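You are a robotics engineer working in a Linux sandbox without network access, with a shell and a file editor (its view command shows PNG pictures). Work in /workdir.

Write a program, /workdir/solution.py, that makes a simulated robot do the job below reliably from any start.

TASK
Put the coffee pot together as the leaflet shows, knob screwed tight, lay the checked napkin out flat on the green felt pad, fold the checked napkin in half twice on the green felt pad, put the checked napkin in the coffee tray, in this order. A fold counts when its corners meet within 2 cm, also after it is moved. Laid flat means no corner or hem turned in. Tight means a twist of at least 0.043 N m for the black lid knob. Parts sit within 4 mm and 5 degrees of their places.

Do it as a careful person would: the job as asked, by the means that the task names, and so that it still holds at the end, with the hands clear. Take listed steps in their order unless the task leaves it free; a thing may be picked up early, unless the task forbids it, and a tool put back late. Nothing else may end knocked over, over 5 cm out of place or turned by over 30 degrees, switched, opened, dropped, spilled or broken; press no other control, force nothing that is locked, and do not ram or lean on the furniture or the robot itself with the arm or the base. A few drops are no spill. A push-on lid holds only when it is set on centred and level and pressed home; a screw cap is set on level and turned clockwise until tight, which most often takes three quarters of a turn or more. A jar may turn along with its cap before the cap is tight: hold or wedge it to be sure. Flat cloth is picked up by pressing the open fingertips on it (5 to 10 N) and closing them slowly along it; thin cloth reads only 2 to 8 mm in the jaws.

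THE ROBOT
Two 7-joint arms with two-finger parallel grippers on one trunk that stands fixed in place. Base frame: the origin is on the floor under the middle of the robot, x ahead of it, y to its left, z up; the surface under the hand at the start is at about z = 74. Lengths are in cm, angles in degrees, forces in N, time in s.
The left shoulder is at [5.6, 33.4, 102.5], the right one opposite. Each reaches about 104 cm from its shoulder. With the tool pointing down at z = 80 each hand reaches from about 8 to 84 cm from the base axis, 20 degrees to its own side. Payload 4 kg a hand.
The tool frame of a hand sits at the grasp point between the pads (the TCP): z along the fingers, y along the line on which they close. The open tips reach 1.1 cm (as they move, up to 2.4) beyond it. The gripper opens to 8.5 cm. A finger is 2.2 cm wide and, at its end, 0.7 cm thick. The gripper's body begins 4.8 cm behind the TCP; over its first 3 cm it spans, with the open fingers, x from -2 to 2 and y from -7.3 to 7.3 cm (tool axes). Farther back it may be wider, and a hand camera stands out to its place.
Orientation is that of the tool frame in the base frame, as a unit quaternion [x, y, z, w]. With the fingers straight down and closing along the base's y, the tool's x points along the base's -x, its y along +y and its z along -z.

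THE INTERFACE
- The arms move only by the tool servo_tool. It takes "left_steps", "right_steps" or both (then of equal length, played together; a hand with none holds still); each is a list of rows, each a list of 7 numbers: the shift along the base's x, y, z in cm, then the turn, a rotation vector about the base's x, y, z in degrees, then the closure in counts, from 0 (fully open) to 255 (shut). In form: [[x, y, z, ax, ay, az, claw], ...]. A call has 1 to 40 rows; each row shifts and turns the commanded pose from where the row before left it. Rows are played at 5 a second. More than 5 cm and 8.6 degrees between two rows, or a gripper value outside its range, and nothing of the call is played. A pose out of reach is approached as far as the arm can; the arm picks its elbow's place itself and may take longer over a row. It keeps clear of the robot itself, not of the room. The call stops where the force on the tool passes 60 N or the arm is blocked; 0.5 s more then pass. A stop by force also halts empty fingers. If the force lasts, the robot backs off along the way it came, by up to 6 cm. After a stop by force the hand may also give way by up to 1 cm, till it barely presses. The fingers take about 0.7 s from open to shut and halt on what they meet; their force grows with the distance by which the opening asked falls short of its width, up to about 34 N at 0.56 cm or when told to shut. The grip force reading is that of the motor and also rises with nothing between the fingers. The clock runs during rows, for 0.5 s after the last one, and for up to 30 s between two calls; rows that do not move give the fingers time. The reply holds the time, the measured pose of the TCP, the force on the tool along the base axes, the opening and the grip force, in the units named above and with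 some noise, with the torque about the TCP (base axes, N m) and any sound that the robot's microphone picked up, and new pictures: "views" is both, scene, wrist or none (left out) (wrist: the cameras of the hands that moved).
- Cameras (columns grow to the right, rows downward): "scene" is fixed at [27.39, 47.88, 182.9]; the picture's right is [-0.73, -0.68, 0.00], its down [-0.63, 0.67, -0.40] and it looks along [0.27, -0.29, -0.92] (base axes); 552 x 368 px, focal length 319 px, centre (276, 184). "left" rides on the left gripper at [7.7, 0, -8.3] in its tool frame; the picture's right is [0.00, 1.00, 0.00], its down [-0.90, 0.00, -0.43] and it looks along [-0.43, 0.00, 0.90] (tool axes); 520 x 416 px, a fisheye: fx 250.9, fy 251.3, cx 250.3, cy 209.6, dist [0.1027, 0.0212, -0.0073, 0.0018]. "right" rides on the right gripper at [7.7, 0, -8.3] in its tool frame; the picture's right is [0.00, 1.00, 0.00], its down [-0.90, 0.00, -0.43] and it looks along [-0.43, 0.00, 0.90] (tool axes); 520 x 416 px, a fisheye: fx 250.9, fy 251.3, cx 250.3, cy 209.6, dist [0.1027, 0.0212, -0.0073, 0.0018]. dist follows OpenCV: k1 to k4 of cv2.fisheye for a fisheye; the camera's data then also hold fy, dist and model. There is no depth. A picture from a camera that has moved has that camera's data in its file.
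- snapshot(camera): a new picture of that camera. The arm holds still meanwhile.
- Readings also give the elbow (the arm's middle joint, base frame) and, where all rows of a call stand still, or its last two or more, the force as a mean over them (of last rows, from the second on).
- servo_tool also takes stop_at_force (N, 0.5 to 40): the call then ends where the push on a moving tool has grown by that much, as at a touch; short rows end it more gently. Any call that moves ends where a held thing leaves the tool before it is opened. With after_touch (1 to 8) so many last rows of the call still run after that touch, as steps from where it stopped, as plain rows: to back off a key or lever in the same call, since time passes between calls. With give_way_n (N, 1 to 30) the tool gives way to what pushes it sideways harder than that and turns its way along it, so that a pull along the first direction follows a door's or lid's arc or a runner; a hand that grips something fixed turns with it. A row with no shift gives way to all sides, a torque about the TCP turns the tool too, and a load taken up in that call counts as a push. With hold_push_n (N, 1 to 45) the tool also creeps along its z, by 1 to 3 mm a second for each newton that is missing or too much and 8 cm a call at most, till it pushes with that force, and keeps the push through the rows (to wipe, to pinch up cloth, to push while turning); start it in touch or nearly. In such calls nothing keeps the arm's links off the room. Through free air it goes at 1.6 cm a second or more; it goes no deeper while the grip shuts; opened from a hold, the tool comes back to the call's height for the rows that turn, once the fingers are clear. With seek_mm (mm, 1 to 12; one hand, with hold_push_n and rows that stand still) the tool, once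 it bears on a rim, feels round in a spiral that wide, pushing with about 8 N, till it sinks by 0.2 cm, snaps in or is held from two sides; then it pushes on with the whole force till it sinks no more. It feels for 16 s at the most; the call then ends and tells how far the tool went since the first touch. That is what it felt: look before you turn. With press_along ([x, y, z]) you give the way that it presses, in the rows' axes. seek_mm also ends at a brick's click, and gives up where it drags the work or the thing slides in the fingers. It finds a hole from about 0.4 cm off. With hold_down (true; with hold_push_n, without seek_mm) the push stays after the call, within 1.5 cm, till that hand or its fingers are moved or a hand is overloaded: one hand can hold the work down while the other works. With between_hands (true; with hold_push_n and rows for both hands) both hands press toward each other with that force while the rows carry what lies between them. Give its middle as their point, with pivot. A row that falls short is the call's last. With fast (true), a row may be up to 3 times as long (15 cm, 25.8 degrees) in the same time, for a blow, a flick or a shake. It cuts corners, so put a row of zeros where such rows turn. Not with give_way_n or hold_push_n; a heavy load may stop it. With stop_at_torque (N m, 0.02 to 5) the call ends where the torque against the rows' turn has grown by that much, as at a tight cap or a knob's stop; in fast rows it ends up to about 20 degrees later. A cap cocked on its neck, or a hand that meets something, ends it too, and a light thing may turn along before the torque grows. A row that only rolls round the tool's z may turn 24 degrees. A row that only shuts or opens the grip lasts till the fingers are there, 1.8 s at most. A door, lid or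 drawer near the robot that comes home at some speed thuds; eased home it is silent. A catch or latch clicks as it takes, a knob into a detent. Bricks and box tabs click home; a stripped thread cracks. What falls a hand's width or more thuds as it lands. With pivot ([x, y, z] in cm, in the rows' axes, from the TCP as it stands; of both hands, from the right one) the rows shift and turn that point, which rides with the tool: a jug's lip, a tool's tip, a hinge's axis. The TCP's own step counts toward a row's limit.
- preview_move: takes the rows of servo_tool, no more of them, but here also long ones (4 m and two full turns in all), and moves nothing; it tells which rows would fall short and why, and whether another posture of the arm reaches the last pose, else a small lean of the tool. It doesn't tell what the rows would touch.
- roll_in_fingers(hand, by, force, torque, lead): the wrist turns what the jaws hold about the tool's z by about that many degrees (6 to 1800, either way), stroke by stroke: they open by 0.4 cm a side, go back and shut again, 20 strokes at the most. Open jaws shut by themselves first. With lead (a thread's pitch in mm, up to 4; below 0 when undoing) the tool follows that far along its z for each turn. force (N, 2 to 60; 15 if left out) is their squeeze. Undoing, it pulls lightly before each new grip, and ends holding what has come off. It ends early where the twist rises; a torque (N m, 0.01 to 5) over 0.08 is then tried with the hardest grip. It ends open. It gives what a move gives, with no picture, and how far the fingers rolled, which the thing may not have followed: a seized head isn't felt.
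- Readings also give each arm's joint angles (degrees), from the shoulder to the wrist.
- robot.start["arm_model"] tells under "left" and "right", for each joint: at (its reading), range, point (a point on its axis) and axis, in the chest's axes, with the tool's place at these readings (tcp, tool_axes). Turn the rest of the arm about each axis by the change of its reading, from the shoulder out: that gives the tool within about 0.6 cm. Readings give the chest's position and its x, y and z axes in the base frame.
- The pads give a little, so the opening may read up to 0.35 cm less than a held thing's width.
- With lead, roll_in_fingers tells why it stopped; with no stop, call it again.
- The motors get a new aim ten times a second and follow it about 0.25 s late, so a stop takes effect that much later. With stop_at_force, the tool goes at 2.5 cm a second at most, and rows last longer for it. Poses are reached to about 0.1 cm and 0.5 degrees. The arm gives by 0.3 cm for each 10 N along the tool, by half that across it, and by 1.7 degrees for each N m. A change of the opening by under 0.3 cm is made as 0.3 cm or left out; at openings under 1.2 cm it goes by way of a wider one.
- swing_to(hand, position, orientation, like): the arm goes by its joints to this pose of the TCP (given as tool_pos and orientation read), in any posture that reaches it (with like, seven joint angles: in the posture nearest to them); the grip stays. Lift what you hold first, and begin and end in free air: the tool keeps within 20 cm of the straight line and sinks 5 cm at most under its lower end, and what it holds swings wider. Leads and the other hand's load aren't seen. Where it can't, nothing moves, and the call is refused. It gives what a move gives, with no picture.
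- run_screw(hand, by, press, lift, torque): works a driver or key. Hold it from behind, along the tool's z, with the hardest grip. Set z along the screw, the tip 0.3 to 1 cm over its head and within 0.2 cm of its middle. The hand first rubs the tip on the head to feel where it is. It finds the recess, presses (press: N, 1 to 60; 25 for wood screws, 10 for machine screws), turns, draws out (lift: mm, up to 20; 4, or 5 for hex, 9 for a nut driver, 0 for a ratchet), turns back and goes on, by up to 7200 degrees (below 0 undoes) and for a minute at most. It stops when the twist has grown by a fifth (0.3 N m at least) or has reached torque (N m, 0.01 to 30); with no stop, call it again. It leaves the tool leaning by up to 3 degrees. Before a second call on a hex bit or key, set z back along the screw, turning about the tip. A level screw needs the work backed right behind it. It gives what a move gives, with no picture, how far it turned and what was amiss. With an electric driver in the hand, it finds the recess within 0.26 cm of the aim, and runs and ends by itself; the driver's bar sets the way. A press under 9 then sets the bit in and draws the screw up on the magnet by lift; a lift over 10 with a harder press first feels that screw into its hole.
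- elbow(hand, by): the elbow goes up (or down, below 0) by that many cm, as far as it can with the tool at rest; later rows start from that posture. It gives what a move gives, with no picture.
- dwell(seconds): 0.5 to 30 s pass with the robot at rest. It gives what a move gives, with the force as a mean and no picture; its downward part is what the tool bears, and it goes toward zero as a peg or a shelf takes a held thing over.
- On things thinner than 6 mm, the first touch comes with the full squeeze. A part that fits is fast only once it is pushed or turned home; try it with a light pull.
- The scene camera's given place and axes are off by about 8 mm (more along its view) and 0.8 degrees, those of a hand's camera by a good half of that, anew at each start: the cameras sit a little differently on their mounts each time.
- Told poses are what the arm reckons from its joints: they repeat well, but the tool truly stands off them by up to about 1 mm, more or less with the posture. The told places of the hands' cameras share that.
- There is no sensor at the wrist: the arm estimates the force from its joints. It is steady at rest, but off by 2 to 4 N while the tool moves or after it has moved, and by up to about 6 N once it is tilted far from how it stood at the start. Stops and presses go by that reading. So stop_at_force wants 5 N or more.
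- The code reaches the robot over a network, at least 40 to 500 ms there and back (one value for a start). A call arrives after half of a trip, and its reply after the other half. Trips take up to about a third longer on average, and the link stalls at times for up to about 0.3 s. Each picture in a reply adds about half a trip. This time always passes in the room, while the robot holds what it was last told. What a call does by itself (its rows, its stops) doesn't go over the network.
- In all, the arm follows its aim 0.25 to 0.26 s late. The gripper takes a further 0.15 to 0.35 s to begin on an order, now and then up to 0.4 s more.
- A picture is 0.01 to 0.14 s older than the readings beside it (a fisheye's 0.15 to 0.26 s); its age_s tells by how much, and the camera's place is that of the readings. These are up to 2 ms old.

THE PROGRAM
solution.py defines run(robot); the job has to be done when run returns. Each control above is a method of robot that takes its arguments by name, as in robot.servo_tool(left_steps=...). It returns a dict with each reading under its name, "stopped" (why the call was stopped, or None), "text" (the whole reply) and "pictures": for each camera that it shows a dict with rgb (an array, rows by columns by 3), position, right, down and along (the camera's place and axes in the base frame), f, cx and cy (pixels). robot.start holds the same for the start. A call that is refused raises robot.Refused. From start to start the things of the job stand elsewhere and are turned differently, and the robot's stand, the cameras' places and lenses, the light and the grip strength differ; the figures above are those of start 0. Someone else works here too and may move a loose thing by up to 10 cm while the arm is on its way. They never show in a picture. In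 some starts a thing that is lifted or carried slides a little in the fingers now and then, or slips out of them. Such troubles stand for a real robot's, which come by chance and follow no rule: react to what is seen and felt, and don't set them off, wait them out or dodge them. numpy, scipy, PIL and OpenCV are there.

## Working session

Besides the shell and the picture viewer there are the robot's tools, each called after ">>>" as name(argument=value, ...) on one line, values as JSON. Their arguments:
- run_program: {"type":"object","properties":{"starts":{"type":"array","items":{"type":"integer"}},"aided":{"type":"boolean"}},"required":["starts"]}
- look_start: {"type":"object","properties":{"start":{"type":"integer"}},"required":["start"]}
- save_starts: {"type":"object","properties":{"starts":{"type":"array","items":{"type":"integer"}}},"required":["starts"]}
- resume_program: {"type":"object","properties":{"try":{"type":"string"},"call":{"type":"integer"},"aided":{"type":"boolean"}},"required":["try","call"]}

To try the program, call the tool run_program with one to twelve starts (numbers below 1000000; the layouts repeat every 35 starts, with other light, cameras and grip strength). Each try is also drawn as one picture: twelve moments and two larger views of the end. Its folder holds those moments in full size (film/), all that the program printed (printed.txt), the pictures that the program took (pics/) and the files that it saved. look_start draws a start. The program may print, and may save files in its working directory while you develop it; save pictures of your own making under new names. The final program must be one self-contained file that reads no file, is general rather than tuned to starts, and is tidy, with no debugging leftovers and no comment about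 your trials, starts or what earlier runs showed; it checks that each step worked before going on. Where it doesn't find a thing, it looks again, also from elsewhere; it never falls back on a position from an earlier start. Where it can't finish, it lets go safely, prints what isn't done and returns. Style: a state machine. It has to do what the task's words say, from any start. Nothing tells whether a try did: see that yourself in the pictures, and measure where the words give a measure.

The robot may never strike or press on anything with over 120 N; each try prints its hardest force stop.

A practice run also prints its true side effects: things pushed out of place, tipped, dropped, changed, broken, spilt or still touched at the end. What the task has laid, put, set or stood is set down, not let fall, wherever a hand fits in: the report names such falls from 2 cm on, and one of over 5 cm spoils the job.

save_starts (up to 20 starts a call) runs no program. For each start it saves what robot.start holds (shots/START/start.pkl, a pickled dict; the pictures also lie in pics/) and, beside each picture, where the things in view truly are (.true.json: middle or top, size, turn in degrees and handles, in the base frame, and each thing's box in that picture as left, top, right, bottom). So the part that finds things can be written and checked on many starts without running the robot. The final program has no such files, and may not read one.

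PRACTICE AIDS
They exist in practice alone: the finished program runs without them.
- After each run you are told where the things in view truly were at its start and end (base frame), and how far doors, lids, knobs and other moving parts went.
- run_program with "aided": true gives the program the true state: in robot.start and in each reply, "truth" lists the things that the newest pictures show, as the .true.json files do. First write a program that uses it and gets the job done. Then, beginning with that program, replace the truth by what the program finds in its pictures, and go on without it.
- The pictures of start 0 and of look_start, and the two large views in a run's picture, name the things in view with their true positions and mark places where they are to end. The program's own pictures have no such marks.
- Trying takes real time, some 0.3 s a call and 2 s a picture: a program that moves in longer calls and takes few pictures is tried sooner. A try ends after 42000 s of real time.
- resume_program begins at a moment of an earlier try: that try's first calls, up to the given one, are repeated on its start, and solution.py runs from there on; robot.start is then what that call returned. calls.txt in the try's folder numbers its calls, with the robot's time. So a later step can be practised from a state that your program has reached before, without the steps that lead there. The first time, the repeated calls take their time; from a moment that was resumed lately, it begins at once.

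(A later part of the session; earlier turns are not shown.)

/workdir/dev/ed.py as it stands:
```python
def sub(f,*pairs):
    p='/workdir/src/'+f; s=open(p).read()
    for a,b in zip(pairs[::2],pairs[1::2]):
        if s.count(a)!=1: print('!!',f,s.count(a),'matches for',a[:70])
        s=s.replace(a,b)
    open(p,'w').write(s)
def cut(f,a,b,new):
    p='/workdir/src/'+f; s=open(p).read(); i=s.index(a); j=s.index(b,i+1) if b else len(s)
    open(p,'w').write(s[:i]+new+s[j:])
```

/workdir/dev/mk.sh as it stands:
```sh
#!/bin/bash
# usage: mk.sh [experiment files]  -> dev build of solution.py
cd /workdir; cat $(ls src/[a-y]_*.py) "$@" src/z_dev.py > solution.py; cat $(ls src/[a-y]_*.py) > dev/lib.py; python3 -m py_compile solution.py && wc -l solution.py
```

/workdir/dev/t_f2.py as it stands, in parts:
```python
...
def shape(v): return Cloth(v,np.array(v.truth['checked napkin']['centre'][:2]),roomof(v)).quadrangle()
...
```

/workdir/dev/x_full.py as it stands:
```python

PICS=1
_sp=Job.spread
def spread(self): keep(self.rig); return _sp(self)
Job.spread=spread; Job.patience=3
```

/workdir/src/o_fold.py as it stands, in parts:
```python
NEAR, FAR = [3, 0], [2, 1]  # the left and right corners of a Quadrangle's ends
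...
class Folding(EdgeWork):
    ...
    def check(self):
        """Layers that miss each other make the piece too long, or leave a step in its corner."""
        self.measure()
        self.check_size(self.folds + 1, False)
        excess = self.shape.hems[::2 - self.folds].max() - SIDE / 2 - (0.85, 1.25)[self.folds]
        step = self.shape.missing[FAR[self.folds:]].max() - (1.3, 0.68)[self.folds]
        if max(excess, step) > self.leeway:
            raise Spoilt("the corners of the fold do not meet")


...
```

```bash
cd /workdir; cat src/a_geom.py src/c_arm.py; cat dev/t_f2.py; cat dev/t_fo.py
```

```text
"""Puts the coffee pot together, then spreads, folds and stows the checked napkin.

Lengths are in cm, angles in degrees, forces in N, all in the robot's base frame.
The file runs from the ground up: geometry, cameras, arms, perception, and last the
state machine that does the job.
"""
import contextlib
import itertools
from collections import Counter, namedtuple

import cv2
import numpy as np
from scipy import ndimage
from scipy.optimize import least_squares
from scipy.spatial.transform import Rotation

TABLE = 74.0
PAD_TOP = TABLE + 0.4
TABLE_EDGE = -22.0  # from the middle of the pad
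UP = np.array([0.0, 0.0, 1.0])


# ---------------------------------------------------------------- geometry

def norm(v):
    return np.linalg.norm(v, axis=-1)


def unit(v):
    v = np.asarray(v, float)
    return v / (norm(v)[..., None] + 1e-12)


def heading(angle):
    """Unit vector(s) in the plane."""
    return np.stack([np.cos(np.radians(angle)), np.sin(np.radians(angle))], -1)


def bearing(v):
    v = np.asarray(v, float)
    return np.degrees(np.arctan2(v[..., 1], v[..., 0]))


def wrap(angle, period=360.0):
    return (angle + period / 2) % period - period / 2


def at(xy, z):
    """The point(s) over xy at height z."""
    xy = np.asarray(xy, float)[..., :2]
    return np.concatenate([xy, np.broadcast_to(z, xy.shape[:-1])[..., None]], -1)


def turn(rotvec):
    return Rotation.from_rotvec(rotvec, degrees=True).as_matrix()


def rotvec_of(matrix):
    return Rotation.from_matrix(matrix).as_rotvec(degrees=True)


def attitude(yaw, lean=(0.0, 0.0)):
    """Tool axes with the camera toward yaw and the fingers swung from straight down by lean."""
    return turn([lean[1], -lean[0], 0.0]) @ turn(UP * yaw) @ np.diag([1.0, -1.0, -1.0])


def yaw_and_lean(axes):
    """Inverse of attitude."""
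    lean = unit(axes[:2, 2]) * np.degrees(np.arccos(np.clip(-axes[2, 2], -1, 1)))
    return float(bearing(turn([-lean[1], lean[0], 0.0]) @ axes[:, 0])), lean


# ---------------------------------------------------------------- arms

WRIST_AND_CAMERA = np.concatenate([box_points((5.0, 10.3), (-2.5, 2.5), (-13.0, -7.0)),
                                   box_points((4.0, 8.0), (-4.5, 4.5), (-22.0, -15.0))]
                                  + [at(4.6 * heading(np.arange(0, 360, 45)), z) for z in range(-35, -10, 4)])


class Trouble(Exception):
    """A step did not go as planned."""


class Spoilt(Exception):
    """The napkin is in disorder, and has to be laid out anew."""


def counts(gap):
    return float(np.clip(255 * (1 - gap / OPEN), 0, 255))


class Arm:
    """One arm's latest readings, and what it can reach."""

    def __init__(self, name, start):
        self.name = name
        self.side = 1 if name == "left" else -1
        model = start["arm_model"][name]
        joints = np.array(model["point"], float)
        self.shoulder = np.array(start["chest position"]) + at(joints[0], joints[1][2])
        self.upper, self.fore = norm(joints[3] - joints[1]), norm(joints[5] - joints[3])
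        self.hand = norm(np.array(model["tcp"]) - joints[5])
        self.mount = np.zeros(6)
        self.read(start)
        self.asked_gap = self.gap if start[name + "_grip_force"] < 5 else SHUT

    def read(self, reply):
        self.pos = np.array(reply[self.name + "_tool_pos"], float)
        self.axes = Rotation.from_quat(reply[self.name + "_orientation"]).as_matrix()
        self.force = np.array(reply[self.name + "_contact_force"], float)
        self.torque = np.array(reply[self.name + "_torque"], float)
        self.gap = reply[self.name + "_finger_gap"]
        self.joints = np.array(reply[self.name + "_joint angles"], float)

    @property
    def goal(self):
        return Goal(self.pos, self.axes, self.asked_gap)

    @property
    def fingertips(self):
        return self.pos + tip_length(self.gap) * self.axes[:, 2]

    def outward(self, point):
        return unit(np.asarray(point)[:2] - self.shoulder[:2])

    def unwound(self, yaw, pos, lean=(0.0, 0.0)):
        """The same yaw, within the half turn that the wrist has on either side."""
        axes = attitude(0.0, lean)
        elbow, wrist = self.forearm(Goal(at(pos, pos[2] if len(pos) > 2 else TABLE), axes))
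        middle = -bearing((wrist - elbow) @ axes)
        return middle + wrap(yaw - middle)

    def forearm(self, goal):
        """Where elbow and wrist are at the goal, with the elbow up."""
        wrist = goal.pos - self.hand * goal.axes[:, 2]
        span = wrist - self.shoulder
        along = (norm(span) ** 2 + self.upper ** 2 - self.fore ** 2) / (2 * norm(span))
        lift = np.cross(unit(span), unit(np.cross(UP, span)))
        return self.shoulder + along * unit(span) + np.sqrt(max(self.upper ** 2 - along ** 2, 0)) * lift, wrist

    def posture(self, goal):
        """The joint angles at the goal, with the elbow up."""
        elbow, wrist = self.forearm(goal)
        upper, fore, tool = unit(elbow - self.shoulder), unit(wrist - elbow), goal.axes[:, 2]
        out = at(self.outward(wrist), 0)
        left = np.cross(UP, out)
        pitches = [bearing([link[2], link @ out]) % 360 for link in (upper, fore)]
        twists = -self.side * np.array([bearing(out), -bearing([tool @ np.cross(left, fore), tool @ left]), bearing(fore @ goal.axes)])
        return [twists[0], wrap(pitches[0]), 0, wrap(pitches[1] - pitches[0]), twists[1], np.degrees(np.arccos(tool @ fore)), twists[2]]

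    def slack(self, goal):
        """Margin to the arm's nearest limit; 3 degrees count as 1 cm."""
        elbow, wrist = self.forearm(goal)
        span = wrist - self.shoulder
        forearm = unit(wrist - elbow) @ goal.axes
        bend, roll = np.degrees(np.arccos(np.clip(forearm[2], -1, 1))), abs(bearing(forearm))
        return min(self.upper + self.fore - 0.5 - norm(span), norm(span) - 25, norm(span[:2]) - 18,
                   (113 - bend) / 3, (bend - 12) / 3, (165 - roll) / 3)

    def outline(self, goal, load=None):
        """Points on forearm and hand at the goal, and on the load, which is given in the tool frame."""
        local = np.concatenate(gripper_solids(goal.gap) + [WRIST_AND_CAMERA] + ([] if load is None else [load]))
        forearm = np.linspace(*self.forearm(goal), 7)[:, None] + 4.5 * np.r_[np.eye(3), -np.eye(3)]
        return np.r_[goal.pos + local @ goal.axes.T, forearm.reshape(-1, 3)]

    def within_reach(self, goal):
        """The goal, drawn in toward the shoulder if the arm is too short for it."""
        span = goal.pos - self.hand * goal.axes[:, 2] - self.shoulder
        level = np.sqrt(max((self.upper + self.fore - 1.0) ** 2 - span[2] ** 2, 0))
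        return goal._replace(pos=goal.pos - at(unit(span[:2]), 0) * max(norm(span[:2]) - level, 0))


def goals_between(arm, start, goal, count):
    """Even steps from one full goal to another, turning the way that the wrist allows."""
    ends = []
    for end in (start, goal):
        yaw, lean = yaw_and_lean(end.axes)
        ends.append(np.r_[end.pos, arm.unwound(yaw, end.pos, lean), lean, end.gap])
    return [Goal(step[:3], attitude(step[3], step[4:6]), step[6]) for step in np.linspace(*ends, count + 1)]


def rows_between(arm, start, goal, count):
    return [[*map(float, then.pos - now.pos), *map(float, rotvec_of(then.axes @ now.axes.T)), counts(then.gap)]
            for now, then in itertools.pairwise(goals_between(arm, start, goal, count))]


def room_between(goals):
    """The room between the two arms at {arm: goal}, beyond what the robot keeps between its links."""
    if len(goals) < 2:
        return np.inf
    hands = [arm.outline(goal)[::2] for arm, goal in goals.items()]
    links = [np.concatenate([np.linspace(*ends, 12) for ends in itertools.pairwise(
        [arm.shoulder, *arm.forearm(goal), goal.pos - 14 * goal.axes[:, 2]])]) for arm, goal in goals.items()]
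    return min(norm(hands[0][:, None] - hands[1]).min() - 2.3, norm(links[0][:, None] - links[1]).min() - 15)


class Room:
    """Where things were last seen. The hands must keep clear of posts (upright cylinders), the leaflet and the tray's walls."""

    def __init__(self):
        self.pad = self.tray = self.napkin = None
        self.posts = {}

    def ground(self, xy):
        return PAD_TOP if self.pad.beyond(xy) < 0 else TRAY_FLOOR if self.tray.beyond(xy) < 0 else TABLE

    def clearance(self, points, ignore=()):
        least = 10.0
        for name, posts in self.posts.items():
            for xy, radius, top in () if name in ignore else posts:
                aside, above = norm(points[:, :2] - xy[:2]) - radius, points[:, 2] - top
                least = min(least, np.maximum(aside, above).min())
        if self.pad is not None:
            x, y, z = (points - at(self.pad.centre, TABLE)).T
            least = min(least, np.max([25 + 0.35 * z - x, np.abs(y - 18) - 30, z - 27], 0).min())
        if self.tray is not None and "tray" not in ignore:
            least = min(least, np.maximum(np.abs(self.tray.beyond(points) + 0.3) - 0.3, points[:, 2] - TRAY_RIM).min())
        return least


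class Rig:
    """The robot's controls, in terms of goals in the base frame."""

    def __init__(self, robot):
        self.robot = robot
        self.room = Room()
        self.left, self.right = self.arms = Arm("left", robot.start), Arm("right", robot.start)

    def other(self, arm):
        return self.right if arm is self.left else self.left

    def call(self, control, **arguments):
        reply = getattr(self.robot, control)(**arguments)
        for arm in self.arms:
            arm.read(reply)
        return reply

    def play(self, rows, **options):
        """Plays {arm: rows}; returns why the robot stopped early, or None."""
        for first in range(0, len(next(iter(rows.values()))), 40):
            batch = {arm: own[first:first + 40] for arm, own in rows.items()}
            reply = self.call("servo_tool", **{arm.name + "_steps": own for arm, own in batch.items()}, **options)
            for arm, own in batch.items():
                arm.asked_gap = OPEN * (1 - own[-1][6] / 255)
            if reply["stopped"]:
                return reply["stopped"]
        return None

    def move(self, paths, step=4.5, rest=0, **options):
        """Leads each arm of {arm: goals} through its goals, in step; what a goal leaves out stays."""
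        now = {arm: arm.goal for arm in paths}
        rows = {arm: [] for arm in paths}
        for goals in zip(*paths.values()):
            then = {arm: Goal(*(old if new is None else new for old, new in zip(now[arm], goal)))
                    for arm, goal in zip(paths, goals)}
            trial = np.concatenate([rows_between(arm, now[arm], then[arm], 4) for arm in paths])
            count = int(4 * max(norm(trial[:, :3]).max() / step, norm(trial[:, 3:6]).max() / min(3 * step, 8))) + 1
            for arm in paths:
                rows[arm] += rows_between(arm, now[arm], then[arm], count)
            now = then
        for arm in paths:
            rows[arm] += [[0.0] * 6 + [counts(now[arm].gap)]] * rest
        stopped = self.play(rows, **options)
        if not stopped and any(norm(arm.pos - now[arm].pos) > 1.0 for arm in paths):
            return "the move fell short"
        return stopped

    def go(self, paths, **options):
        """A move that has to arrive."""
        stopped = self.move(paths, **options)
        if stopped:
            raise Trouble(stopped)

    def settle(self, arm, goal, step=1.0):
        """Ends exactly at the goal: after a push, the first move is off by what the arm gave."""
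        for _ in range(3):
            self.move({arm: [goal]}, step=step, rest=1)
            if norm(arm.pos - goal.pos) < 0.12:
                break

    def route(self, arm, goal, load=None, ignore=()):
        """Goals that lead up, across and down to the goal, as low as what stands between allows."""
        def margin(here):
            return min(self.room.clearance(arm.outline(here, load), ignore), arm.slack(here) + 2, 2.0)

        def worst(start, end):
            return min(map(margin, goals_between(arm, start, end, 5 + int(norm(end.pos - start.pos) / 3))))

        start = arm.goal
        if margin(goal) > 0.3 and arm.slack(goal) > -0.6:
            for height in min(start.pos[2], goal.pos[2]) + np.arange(0, 40, 3.0):
                first, second = (arm.within_reach(end._replace(pos=at(end.pos, max(end.pos[2], height))))
                                 for end in (start, goal))
                if (worst(first, second) > max(min(margin(start), margin(goal)) - 0.3, 0.3)
                        and worst(start, first) > min(margin(start) - 0.3, 0.5) and worst(second, goal) > 0.3):
                    return [first, second, goal]
        raise Trouble("no clear way for the %s hand" % arm.name)

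    def travel(self, arm, goal, load=None, ignore=(), step=4.5):
        self.go({arm: self.route(arm, goal, load, ignore)}, step=step, rest=2)

    def look(self, arm, goal):
        self.travel(arm, arm.within_reach(goal))
        return self.picture(arm)

    def grip(self, arm, gap):
        return self.play({arm: [[0.0] * 6 + [counts(gap)]]})

    def swing(self, arm, goal):
        """Goes by the joints to the goal, with the elbow up."""
        self.call("swing_to", hand=arm.name, position=[float(c) for c in goal.pos],
                  orientation=[float(c) for c in Rotation.from_matrix(goal.axes).as_quat()],
                  like=[float(angle) for angle in arm.posture(goal)])

    def picture(self, arm):
        return View(self.robot.snapshot(camera=arm.name)["pictures"][arm.name], arm)


def viewpoint(target, distance, yaw=0.0, lean=None):
    """A goal that shows the target in the middle of the part of the picture that the fingers leave free."""
    axes = attitude(yaw, 14 * heading(yaw) if lean is None else lean)
    sight = np.array([-np.sin(np.radians(14)), 0.0, np.cos(np.radians(14))])
    return Goal(target - axes @ (CAMERA_AT + distance * sight), axes, OPEN)
from t_f1 import *
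F=pickle.load(open('/tmp/folds.pkl','rb'))
np.set_printoptions(formatter={'float':lambda x:'%4.1f'%x})
def shape(v): return Cloth(v,np.array(v.truth['checked napkin']['centre'][:2]),roomof(v)).quadrangle()
def sp(v): k=K(v); return '%.1f/%.1f'%(norm(k[:,None]-k).max(),norm((k-np.roll(k,1,0))[:,:2]).max())
rows=[]
for c in F:
    s=shape(c['f1']); k0,k=K(c['f0']),K(c['f1']); o=np.argsort(k0[:,0]); near,far=o[:2],o[2:]; near=near[np.argsort(-k0[near,1])]; far=far[np.argsort(-k0[far,1])]
    e=k[near]-k[far]; t=f"{c['run']:8}L{e[0]} m{s.missing[2]:.2f} R{e[1]} m{s.missing[1]:.2f} h{s.hems-[15.6,31.2,15.6,31.2]} w{s.waviness:.1f}"
    if 'f2' in c: s2=shape(c['f2']); t+=f" | {sp(c['f2'])} m{s2.missing[1]:.2f} h{s2.hems.max()-15.6:.1f}"
    if 'tray' in c: t+=' | '+sp(c['tray'])
    rows.append((norm(e[:,:2]).max(),t))
for _,t in sorted(rows): print(t)
import sys,re,glob,numpy as np
np.set_printoptions(precision=1,suppress=True,linewidth=200,floatmode='fixed',sign=' ')
def C(l):
    m=re.findall(r'\[\[.*?\]\]',l)[-1]; return np.array([float(x) for x in re.findall(r'-?\d+\.?\d*',m)]).reshape(-1,3)
sp=lambda c:'%.1f'%np.linalg.norm(c[:,None]-c,axis=-1).max()
A={'L':[],'R':[],'2':[]}
for d in sorted(sum([glob.glob('../runs/%s_start*'%r) for r in sys.argv[1:]],[]),key=lambda s:(s.split('_')[0],int(s.split('start')[1]))):
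    L=[l for l in open(d+'/log.txt') if re.search(r'\] (TRIAL|FOLD|TRAY)',l)]
    out=d[8:].replace('_start','/').ljust(7)
    for k,l in enumerate(L):
        if 'TRIAL in' not in l: continue
        c0=C(L[k-1]); n=L[k-1].split()[1]; S={}
        for x in L[k+1:]:
            w=x.split(); S[w[2] if w[1]=='TRIAL' else 'after']=x
            if w[1]!='TRIAL': break
        if 'after' not in S or 'shut' not in S: continue
        o=np.argsort(c0[:,0]); near,far=o[:2],o[2:]; c=C(S['after']); g=re.findall(r'shut \[(.*?)\]',S['shut'])[0].replace(' ','')
        if n=='FOLD0' and 'down' in S:
            near=near[np.argsort(-c0[near,1])]; far=far[np.argsort(-c0[far,1])]
            for j,s in enumerate('LR'): e=c[near[j]]-c[far[j]]; A[s].append(e); out+=f' {s}{e}'
        elif n=='FOLD1' and 'down' in S:
            e=c[near].mean(0)-c[far].mean(0); A['2'].append(e)
            out+=f' | g{g} n{c[near[0]]-c[near[1]]} f{c[far[0]]-c[far[1]]} d{e} ={sp(c)}'
        elif n=='FOLD2':
            out+=' | g'+g.split(',')[1]+' '+' '.join(sp(C(S[t])) for t in('shut','towed','low','after') if t in S)
        else: out+=' miss'
    print(out)
for k,v in A.items(): print(k,np.median(v,0),np.std(v,0))
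```

```bash
cd /workdir/dev; ls /tmp/folds.pkl; cat t_f1.py; timeout 550 python3 t_f2.py
```

```text
/tmp/folds.pkl
from ld import *
import re,os
def folds(pre):
    """(run, view before fold 1, views down/out, view after fold 1, view before fold 2, view after fold 2, tray view)"""
    out=[]
    for r in runs(*pre):
        if not os.path.exists(r+'/log.pkl'): continue
        txt=open(r+'/log.txt').read()
        if 'FOLD1' not in txt: continue
        V=load(r); cur=None; pic=None
        for l in txt.split('\n'):
            if m:=re.search(r' pic (\d+) ',l): pic=int(m[1])
            if '] FOLD0' in l: cur={'run':r.split('/')[-1].replace('_start','/'),'f0':V[pic]}; out.append(cur)
            if cur is None: continue
            if '] TRIAL top' in l: cur['top2' if 'f1' in cur else 'top1']=V[pic-1:pic+1]
            if '] TRIAL down' in l: cur['down2' if 'f1' in cur else 'down1']=V[pic-1:pic+1]
            if '] TRIAL out' in l: cur['out2' if 'f1' in cur else 'out1']=V[pic-1:pic+1]
            if '] TRIAL shut' in l: cur['shut3' if 'f2' in cur else 'shut2' if 'f1' in cur else 'shut1']=V[pic-1:pic+1]
            if '] FOLD1' in l: cur['t1' if 'f1' in cur else 'f1']=V[pic]
            if '] FOLD2' in l: cur['t2' if 'f2' in cur else 'f2']=V[pic]
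            if '] TRAY' in l: cur['tray']=V[pic]
    return [c for c in out if 'f1' in c]
def K(v): return np.array(v.truth['checked napkin']['own_corners'])
def roomof(v):
    r=Room(); r.pad=Rectangle(np.array(v.truth['green felt pad']['top'][:2]),0,np.array([39,38.5])); t=v.truth['coffee tray']; r.tray=Rectangle(np.array(t.get('top',t.get('centre'))[:2]),t['yaw'],TRAY_SIZE); return r
if __name__=='__main__':
    F=folds(['074','075','079','096','102']); pickle.dump(F,open('/tmp/folds.pkl','wb')); print(len(F))
    ims=[]
    for c in F:
        if c['run'] not in('102/142','102/152','102/156','079/43','102/153'): continue
        k=K(c['f1']); p=k[np.argsort(k[:,1])[:2]].mean(0)
        ch=Chart(p,5,1/30); ims.append(label(disp(c['f1'].colours(at(ch.xy,74.6))[0])[:300,:300],c['run']))
        for n in('shut1','down1','out1'):
            v=c[n][1]; k=K(v); q=k[np.argmin(norm(k-v.tool.pos))]; u=np.clip(v.project(q).astype(int),110,[410,306]); ims.append(label(cv2.resize(v.rgb[u[1]-110:u[1]+110,u[0]-110:u[0]+110],(300,300)),n))
        v=c['tray']; ch=Chart(K(v).mean(0),5,1/30); ims.append(disp(v.colours(at(ch.xy,74.9))[0])[:300,:300])
    mont(ims,'o.png',5,1)
096/3   L[ 0.2  0.2  0.4] m0.16 R[-0.2 -0.1  0.1] m0.53 h[ 0.1  0.9 -0.2  0.2] w0.4 | 0.6/0.4 m0.14 h0.5 | 0.8/0.7
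079/37  L[-0.1  0.4  0.2] m0.37 R[ 0.4  0.2  0.0] m0.28 h[ 0.3  0.6  0.3  0.9] w0.3
079/53  L[-0.3  0.4  0.7] m0.72 R[ 0.4  0.0 -0.1] m0.66 h[ 0.0  0.4  0.2  0.8] w0.6 | 1.3/1.3 m0.43 h0.2 | 1.7/1.6
079/43  L[ 0.2  0.1  0.9] m0.23 R[-0.4 -0.3  2.0] m0.40 h[-0.0  0.4 -0.1  0.8] w0.4 | 2.2/1.8 m0.76 h0.7 | 3.4/2.9
074/45  L[ 0.1  0.1  0.6] m0.35 R[ 0.1 -0.5  0.3] m0.40 h[-0.2  0.3 -0.3  0.3] w0.3 | 0.9/0.7 m0.36 h0.2 | 1.6/1.1
074/50  L[ 0.1  0.5  0.3] m0.13 R[ 0.2  0.0  0.3] m0.19 h[-0.3 -0.2 -0.5  0.6] w0.4 | 0.9/0.6 m0.09 h0.4 | 1.8/1.8
074/1   L[ 0.5 -0.3  1.1] m0.27 R[ 0.3 -0.2  0.8] m0.42 h[ 0.0  0.3 -0.1  0.8] w0.4 | 1.4/1.1 m0.34 h0.4 | 1.8/1.7
075/8   L[-0.2  0.3  0.3] m0.72 R[-0.3 -0.5 -0.1] m0.66 h[ 0.0  0.3 -0.4  0.8] w0.4 | 1.8/1.2 m0.46 h0.6 | 1.6/1.5
079/40  L[ 0.2 -0.1  1.5] m0.32 R[-0.5 -0.3  0.0] m0.54 h[-0.1  0.6  0.1  1.0] w0.3
096/76  L[ 0.6  0.1  0.0] m0.36 R[ 0.2 -0.6  0.0] m0.44 h[ 0.1  0.3  0.1  0.6] w0.3 | 1.2/0.7 m0.21 h0.6 | 1.2/0.8
102/142 L[ 0.2  0.2  0.9] m0.11 R[-0.2 -0.6  1.7] m0.48 h[ 0.3  0.4 -0.2  0.5] w0.3 | 1.3/0.9 m0.53 h0.5 | 1.3/1.0
079/48  L[-0.5  0.4  0.0] m0.65 R[ 0.0 -0.6 -0.2] m0.31 h[-0.4  0.1 -0.5  0.8] w0.4 | 0.8/0.4 m0.36 h0.4 | 1.4/0.9
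102/148 L[ 0.3 -0.6  2.0] m0.43 R[-0.3 -0.1  0.7] m0.71 h[-0.3 -0.1  0.0  0.6] w0.4 | 1.5/1.0 m0.68 h0.7
102/148 L[ 0.1  0.4  1.1] m0.45 R[ 0.3 -0.6  0.4] m0.25 h[ 0.6  0.6 -0.9  1.4] w0.8 | 1.0/0.9 m0.07 h0.7
075/11  L[ 0.0  0.7  0.6] m0.13 R[-0.1  0.5  1.0] m0.10 h[-0.3  0.2 -0.0  0.3] w0.4 | 2.1/1.8 m0.69 h0.4 | 2.8/2.6
075/19  L[-0.5  0.5  0.4] m0.28 R[ 0.2 -0.1  0.1] m0.24 h[ 0.1  0.1 -0.1  1.0] w0.5 | 1.7/1.1 m0.52 h0.5 | 1.7/1.3
075/18  L[ 0.2  0.6  0.0] m0.31 R[-0.7 -0.1  1.9] m0.50 h[-0.4  0.3  0.1  0.7] w0.4 | 1.3/1.2 m0.83 h0.5 | 1.7/1.5
079/38  L[ 0.2 -0.7  1.1] m0.09 R[-0.1 -0.2  0.0] m0.09 h[ 0.2  0.8  0.1  1.2] w0.3 | 1.2/1.2 m0.27 h1.6 | 1.9/1.9
075/15  L[ 0.3  0.2  0.6] m0.26 R[-0.3 -0.7  1.3] m0.38 h[-0.5 -0.2 -0.3  0.5] w0.4 | 1.6/1.1 m0.71 h0.5 | 2.5/2.1
102/150 L[ 0.3  0.7  0.8] m0.34 R[ 0.2 -0.3  0.6] m0.30 h[ 0.1  0.8  0.3  1.0] w0.4 | 1.5/1.2 m0.51 h0.6 | 1.0/0.7
075/42  L[-0.7  0.0  0.9] m0.69 R[ 0.6 -0.5  0.1] m0.20 h[ 0.1  0.4 -0.1  0.9] w0.5 | 1.6/1.6 m0.86 h0.8 | 1.4/1.2
074/4   L[-0.5  0.6  1.2] m0.52 R[ 0.6  0.2  0.6] m0.52 h[ 0.4  0.7  0.1  1.5] w0.5 | 1.0/0.9 m0.30 h0.9 | 1.7/1.1
075/16  L[-0.1  0.8 -0.2] m0.54 R[-0.5  0.6  0.3] m0.24 h[-0.4  0.9 -0.1  0.7] w0.5 | 1.0/1.0 m0.20 h0.4 | 0.9/0.9
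096/71  L[-0.1  0.8  0.0] m0.62 R[ 0.4  0.1  0.0] m0.61 h[-0.1  0.6 -0.1  0.6] w0.4 | 0.8/0.8 m0.45 h0.6 | 0.9/0.6
096/72  L[-0.1  0.8  0.7] m0.37 R[ 0.2 -0.1  0.6] m0.27 h[-0.1  0.1 -0.3  0.7] w0.3 | 1.5/1.4 m0.48 h0.2 | 1.1/0.7
074/5   L[-0.2  0.2  0.3] m0.16 R[ 0.2 -0.8  1.2] m0.09 h[-0.0  0.4 -0.4  1.5] w0.4 | 1.1/0.8 m0.46 h0.4 | 1.5/0.6
079/52  L[-0.1  0.4  0.8] m0.45 R[ 0.8 -0.3  0.5] m0.14 h[-0.1  0.3 -0.4  1.0] w0.5 | 0.8/0.7 m0.04 h0.4 | 0.9/0.7
079/39  L[ 0.5  0.0  1.2] m0.15 R[ 0.8 -0.4  1.2] m0.15 h[ 0.0  0.6 -0.1  0.6] w0.4 | 1.0/0.9 m0.27 h0.4 | 1.1/1.0
074/0   L[-0.3  0.7  0.2] m0.63 R[-0.9  0.0  0.2] m0.52 h[-0.5  0.3 -0.5  0.3] w0.3 | 1.1/1.0 m0.49 h0.4 | 6.8/6.8
096/9   L[ 0.1  0.9  1.5] m0.36 R[ 0.6  0.1  0.0] m0.47 h[-0.0  1.2  0.3  1.0] w0.4 | 1.7/1.6 m0.12 h0.6 | 1.1/0.7
102/155 L[ 0.4 -0.4  1.2] m0.36 R[-0.2 -0.9 -0.1] m0.61 h[ 0.0  0.2 -0.1  0.7] w0.4 | 1.0/0.9 m0.21 h0.2 | 1.3/1.2
102/151 L[ 0.9 -0.2  0.0] m0.61 R[-0.1 -0.7  0.2] m0.13 h[-0.0  0.1  0.1  0.9] w0.7 | 1.3/1.3 m0.53 h0.6 | 1.6/1.6
102/157 L[-0.4 -0.1  0.7] m0.30 R[ 0.4 -0.9  0.2] m0.12 h[ 0.1  0.2 -0.1  1.1] w0.3 | 0.5/0.5 m0.10 h0.7 | 1.1/1.0
079/49  L[ 1.0  0.0  0.6] m0.60 R[-0.6 -0.3  1.3] m0.15 h[-0.5  0.4  0.2  0.9] w0.5 | 1.4/1.1 m0.27 h0.8 | 1.6/1.5
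096/77  L[ 0.5 -0.4  0.1] m0.56 R[ 0.0 -1.0  0.7] m0.40 h[ 0.1  0.5  0.3  0.7] w0.4 | 1.3/0.9 m0.44 h0.6 | 1.4/1.1
074/6   L[-0.3  0.3  0.0] m0.25 R[-1.0 -0.1  1.2] m0.58 h[ 0.0  0.2 -0.2  1.3] w0.5 | 2.4/2.2 m0.41 h1.5
102/154 L[ 0.8  0.7  0.3] m0.34 R[-0.1 -0.7  0.0] m0.37 h[ 0.4  0.8  0.1  0.7] w0.4 | 1.9/1.5 m0.19 h1.0 | 1.4/1.4
102/147 L[ 0.0  1.1  0.5] m0.25 R[ 0.1 -0.2  0.5] m0.11 h[ 0.3  0.2  0.1  1.2] w0.5 | 1.3/1.3 m0.47 h0.7 | 1.0/0.6
102/149 L[ 0.2  0.8  0.0] m0.77 R[ 1.1 -0.1 -0.1] m0.23 h[-0.0  0.5  0.2  0.6] w0.5 | 1.9/1.9 m0.62 h0.8 | 1.1/1.0
074/47  L[ 0.2  1.1  0.0] m0.21 R[ 0.4  0.1  0.1] m0.27 h[ 0.0  0.5 -0.4  1.1] w0.5 | 1.5/1.4 m0.39 h0.9 | 1.9/1.6
102/153 L[-0.3  0.5  0.1] m0.08 R[-0.2 -1.1  0.0] m0.34 h[-0.2  0.4 -0.3  0.6] w0.4 | 0.5/0.3 m0.21 h0.5 | 0.9/0.7
102/152 L[ 0.9 -0.6  1.6] m0.41 R[-1.1  0.4  1.0] m0.85 h[-0.3 -0.0 -0.6  0.2] w0.5 | 2.1/2.1 m0.65 h0.1 | 2.5/2.4
074/44  L[ 0.1  1.2  0.2] m0.23 R[ 0.4  0.0  0.6] m0.13 h[ 0.5  0.5 -0.1  0.9] w0.5 | 1.0/0.8 m0.24 h0.6 | 0.9/0.8
074/3   L[-1.0  0.7  1.5] m0.33 R[-0.1  0.4  1.1] m0.46 h[-0.1  0.5 -0.3  1.2] w0.3 | 1.0/0.8 m0.52 h0.5 | 1.6/1.5
074/2   L[ 0.3 -0.1  0.1] m0.30 R[-1.0 -0.7  0.6] m0.57 h[-0.4 -0.1 -0.3  0.7] w0.5 | 1.1/1.1 m0.47 h0.5 | 1.5/1.5
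102/149 L[ 0.0  1.3 -0.1] m0.23 R[ 0.1  0.3 -0.1] m0.26 h[ 0.1  0.3 -0.1  1.3] w0.5 | 2.1/2.1 m1.08 h0.9
079/46  L[ 0.4 -0.5  0.6] m0.30 R[-0.9 -1.0 -0.2] m0.77 h[-0.1  0.4 -0.1  0.6] w0.4 | 1.6/1.6 m0.92 h0.8 | 2.6/2.5
075/17  L[ 0.3  1.5  0.5] m0.04 R[ 1.0  0.5 -0.3] m0.80 h[ 0.3  1.0  0.0  1.4] w0.5 | 2.0/1.9 m0.43 h0.5 | 0.9/0.8
075/35  L[-0.8  1.4  0.0] m5.35 R[ 0.6  0.4  0.8] m0.15 h[ 4.8  1.4  5.1  0.5] w5.7 | 1.2/0.9 m0.50 h0.4 | 0.9/0.6
075/13  L[-1.6  0.4  0.7] m0.89 R[-1.7 -0.4 -0.4] m0.50 h[ 0.2  0.7  0.1  1.2] w0.4 | 2.2/2.2 m0.72 h1.5
102/156 L[ 0.5  0.9  0.4] m0.24 R[ 1.8  1.4  1.1] m1.39 h[ 0.2  1.4  0.2  0.8] w0.6 | 1.8/1.8 m0.61 h0.6 | 1.2/1.0
075/14  L[-2.3  1.2 -1.0] m0.80 R[-0.2  1.0  0.4] m0.47 h[-0.1  0.9  1.5  0.3] w0.6
075/41  L[-3.3 -0.2  0.6] m0.43 R[-3.1 -0.3  0.5] m0.54 h[ 1.3  0.7  0.9  0.7] w0.3 | 20.4/19.3 m0.39 h2.0
```

```bash
cd /workdir; cp -r src dev/src_bak9; python3 - <<'E'
import sys; sys.path.insert(0,'/workdir/dev')
from ed import *
sub('o_fold.py','''        step = self.shape.missing[FAR[self.folds:]].max() - (1.3, 0.68)[self.folds]
''','''        step = (self.shape.missing[FAR] - ((1.1, 0.74), (np.inf, 0.57))[self.folds]).max()
''')
E
grep -n "note(\|report(\|both(\|watch(\|shot(\|NAP\|TRUTH\|err(" src/[a-y]_*.py | cut -c1-170; dev/mk.sh dev/x_full.py
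```

```text
src/c_arm.py:246:        return View(self.robot.snapshot(camera=arm.name)["pictures"][arm.name], arm)
src/d_table.py:95:    note("tray", best, best_value)
src/e_parts.py:179:    note("stance", part.name, near, best.axis, best.quality, np.array([max(s.quality for s in sightings if abs(s.axis[2] - heading(t)[0]) < .01) for t 
src/f_cloth.py:159:    if not turned: note("drift", shift, likeness)
src/m_job.py:197:        note("sight", part.name, sighting.foot, sighting.quality)
src/m_job.py:231:        note("gripped", part.name, arm.gap, "nominal", err(part, self.held_pose()[0] + part.height / 2 * UP, arm), self.sag)
src/m_job.py:297:            note("survey", part.name, sighting.foot, sighting.quality)
src/m_job.py:301:                note("closer", part.name, sighting.foot, sighting.quality)
src/m_job.py:372:        note("righting", yaw_and_lean(goal.axes), self.arm.gap); shot(self.rig, self.arm, "up")
src/m_job.py:408:        note("below", below.foot - self.feet[self.topmost], below.quality)
src/m_job.py:414:        note("slid", slid)
src/m_job.py:418:        note("held", part.name, self.arm.gap, "nominal", err(part, self.held_pose()[0] + part.height / 2 * UP, self.arm))
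src/m_job.py:431:        note("short", short)
src/m_job.py:445:        note("inspect", part.name, seated.foot - self.feet[POT], seated.quality, "ERR", err(part, seated.foot + part.height / 2 * UP))
src/m_job.py:462:        note("atop", atop.foot - self.feet[POT], atop.quality)
src/m_job.py:483:        note("short", short)
src/m_job.py:491:        note("risen", stayed, risen, arm.pos - low)
src/n_cloth.py:172:                note("plan", swing, turned_over)
src/n_cloth.py:186:        note("pinched", [arm.gap for arm in goals], "variant", self.misses - 1)
src/n_cloth.py:197:        note("CLOTH area", cloth.area, "open", TRUTH.get("checked napkin", {}).get("lies_open"), shape.hems, shape.missing, shape.waviness, TRUTH.get("
src/n_cloth.py:214:                    note("PAIR", min(t.likeness for t in pair) > .55, *pair)
src/n_cloth.py:230:        note("ONE", Tip(nip.place - 1.6 * heading(nip.across), float(nip.across), 0.0, 0))
src/n_cloth.py:263:        note("STRETCH", width + 0.6, rig.left.force, rig.right.force)
src/o_fold.py:59:        report("FOLD%d" % folds, self.shape)
src/o_fold.py:124:            note("astray", self.ends - ready.corners[NEAR], self.ends, NAP())
src/o_fold.py:136:        both(rig, "in", self.hands)
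src/o_fold.py:138:        both(rig, "up", self.hands)
src/o_fold.py:141:        both(rig, "shut", self.hands)
src/o_fold.py:187:        note("TRIAL top", np.array(far), NAP())
src/o_fold.py:190:        both(rig, "down", self.hands)
src/o_fold.py:192:        both(rig, "out", self.hands)
src/o_fold.py:277:        watch(self.rig, "towed")
src/o_fold.py:279:        watch(self.rig, "low")
src/o_fold.py:293:        c = NAP(); note("TRAY", likeness, norm(c[:, None] - c).max(), c, cloth.area, step, (cloth.centre - tray.centre) @ tray.axes.T, Rectangle.around(
2177 solution.py
```

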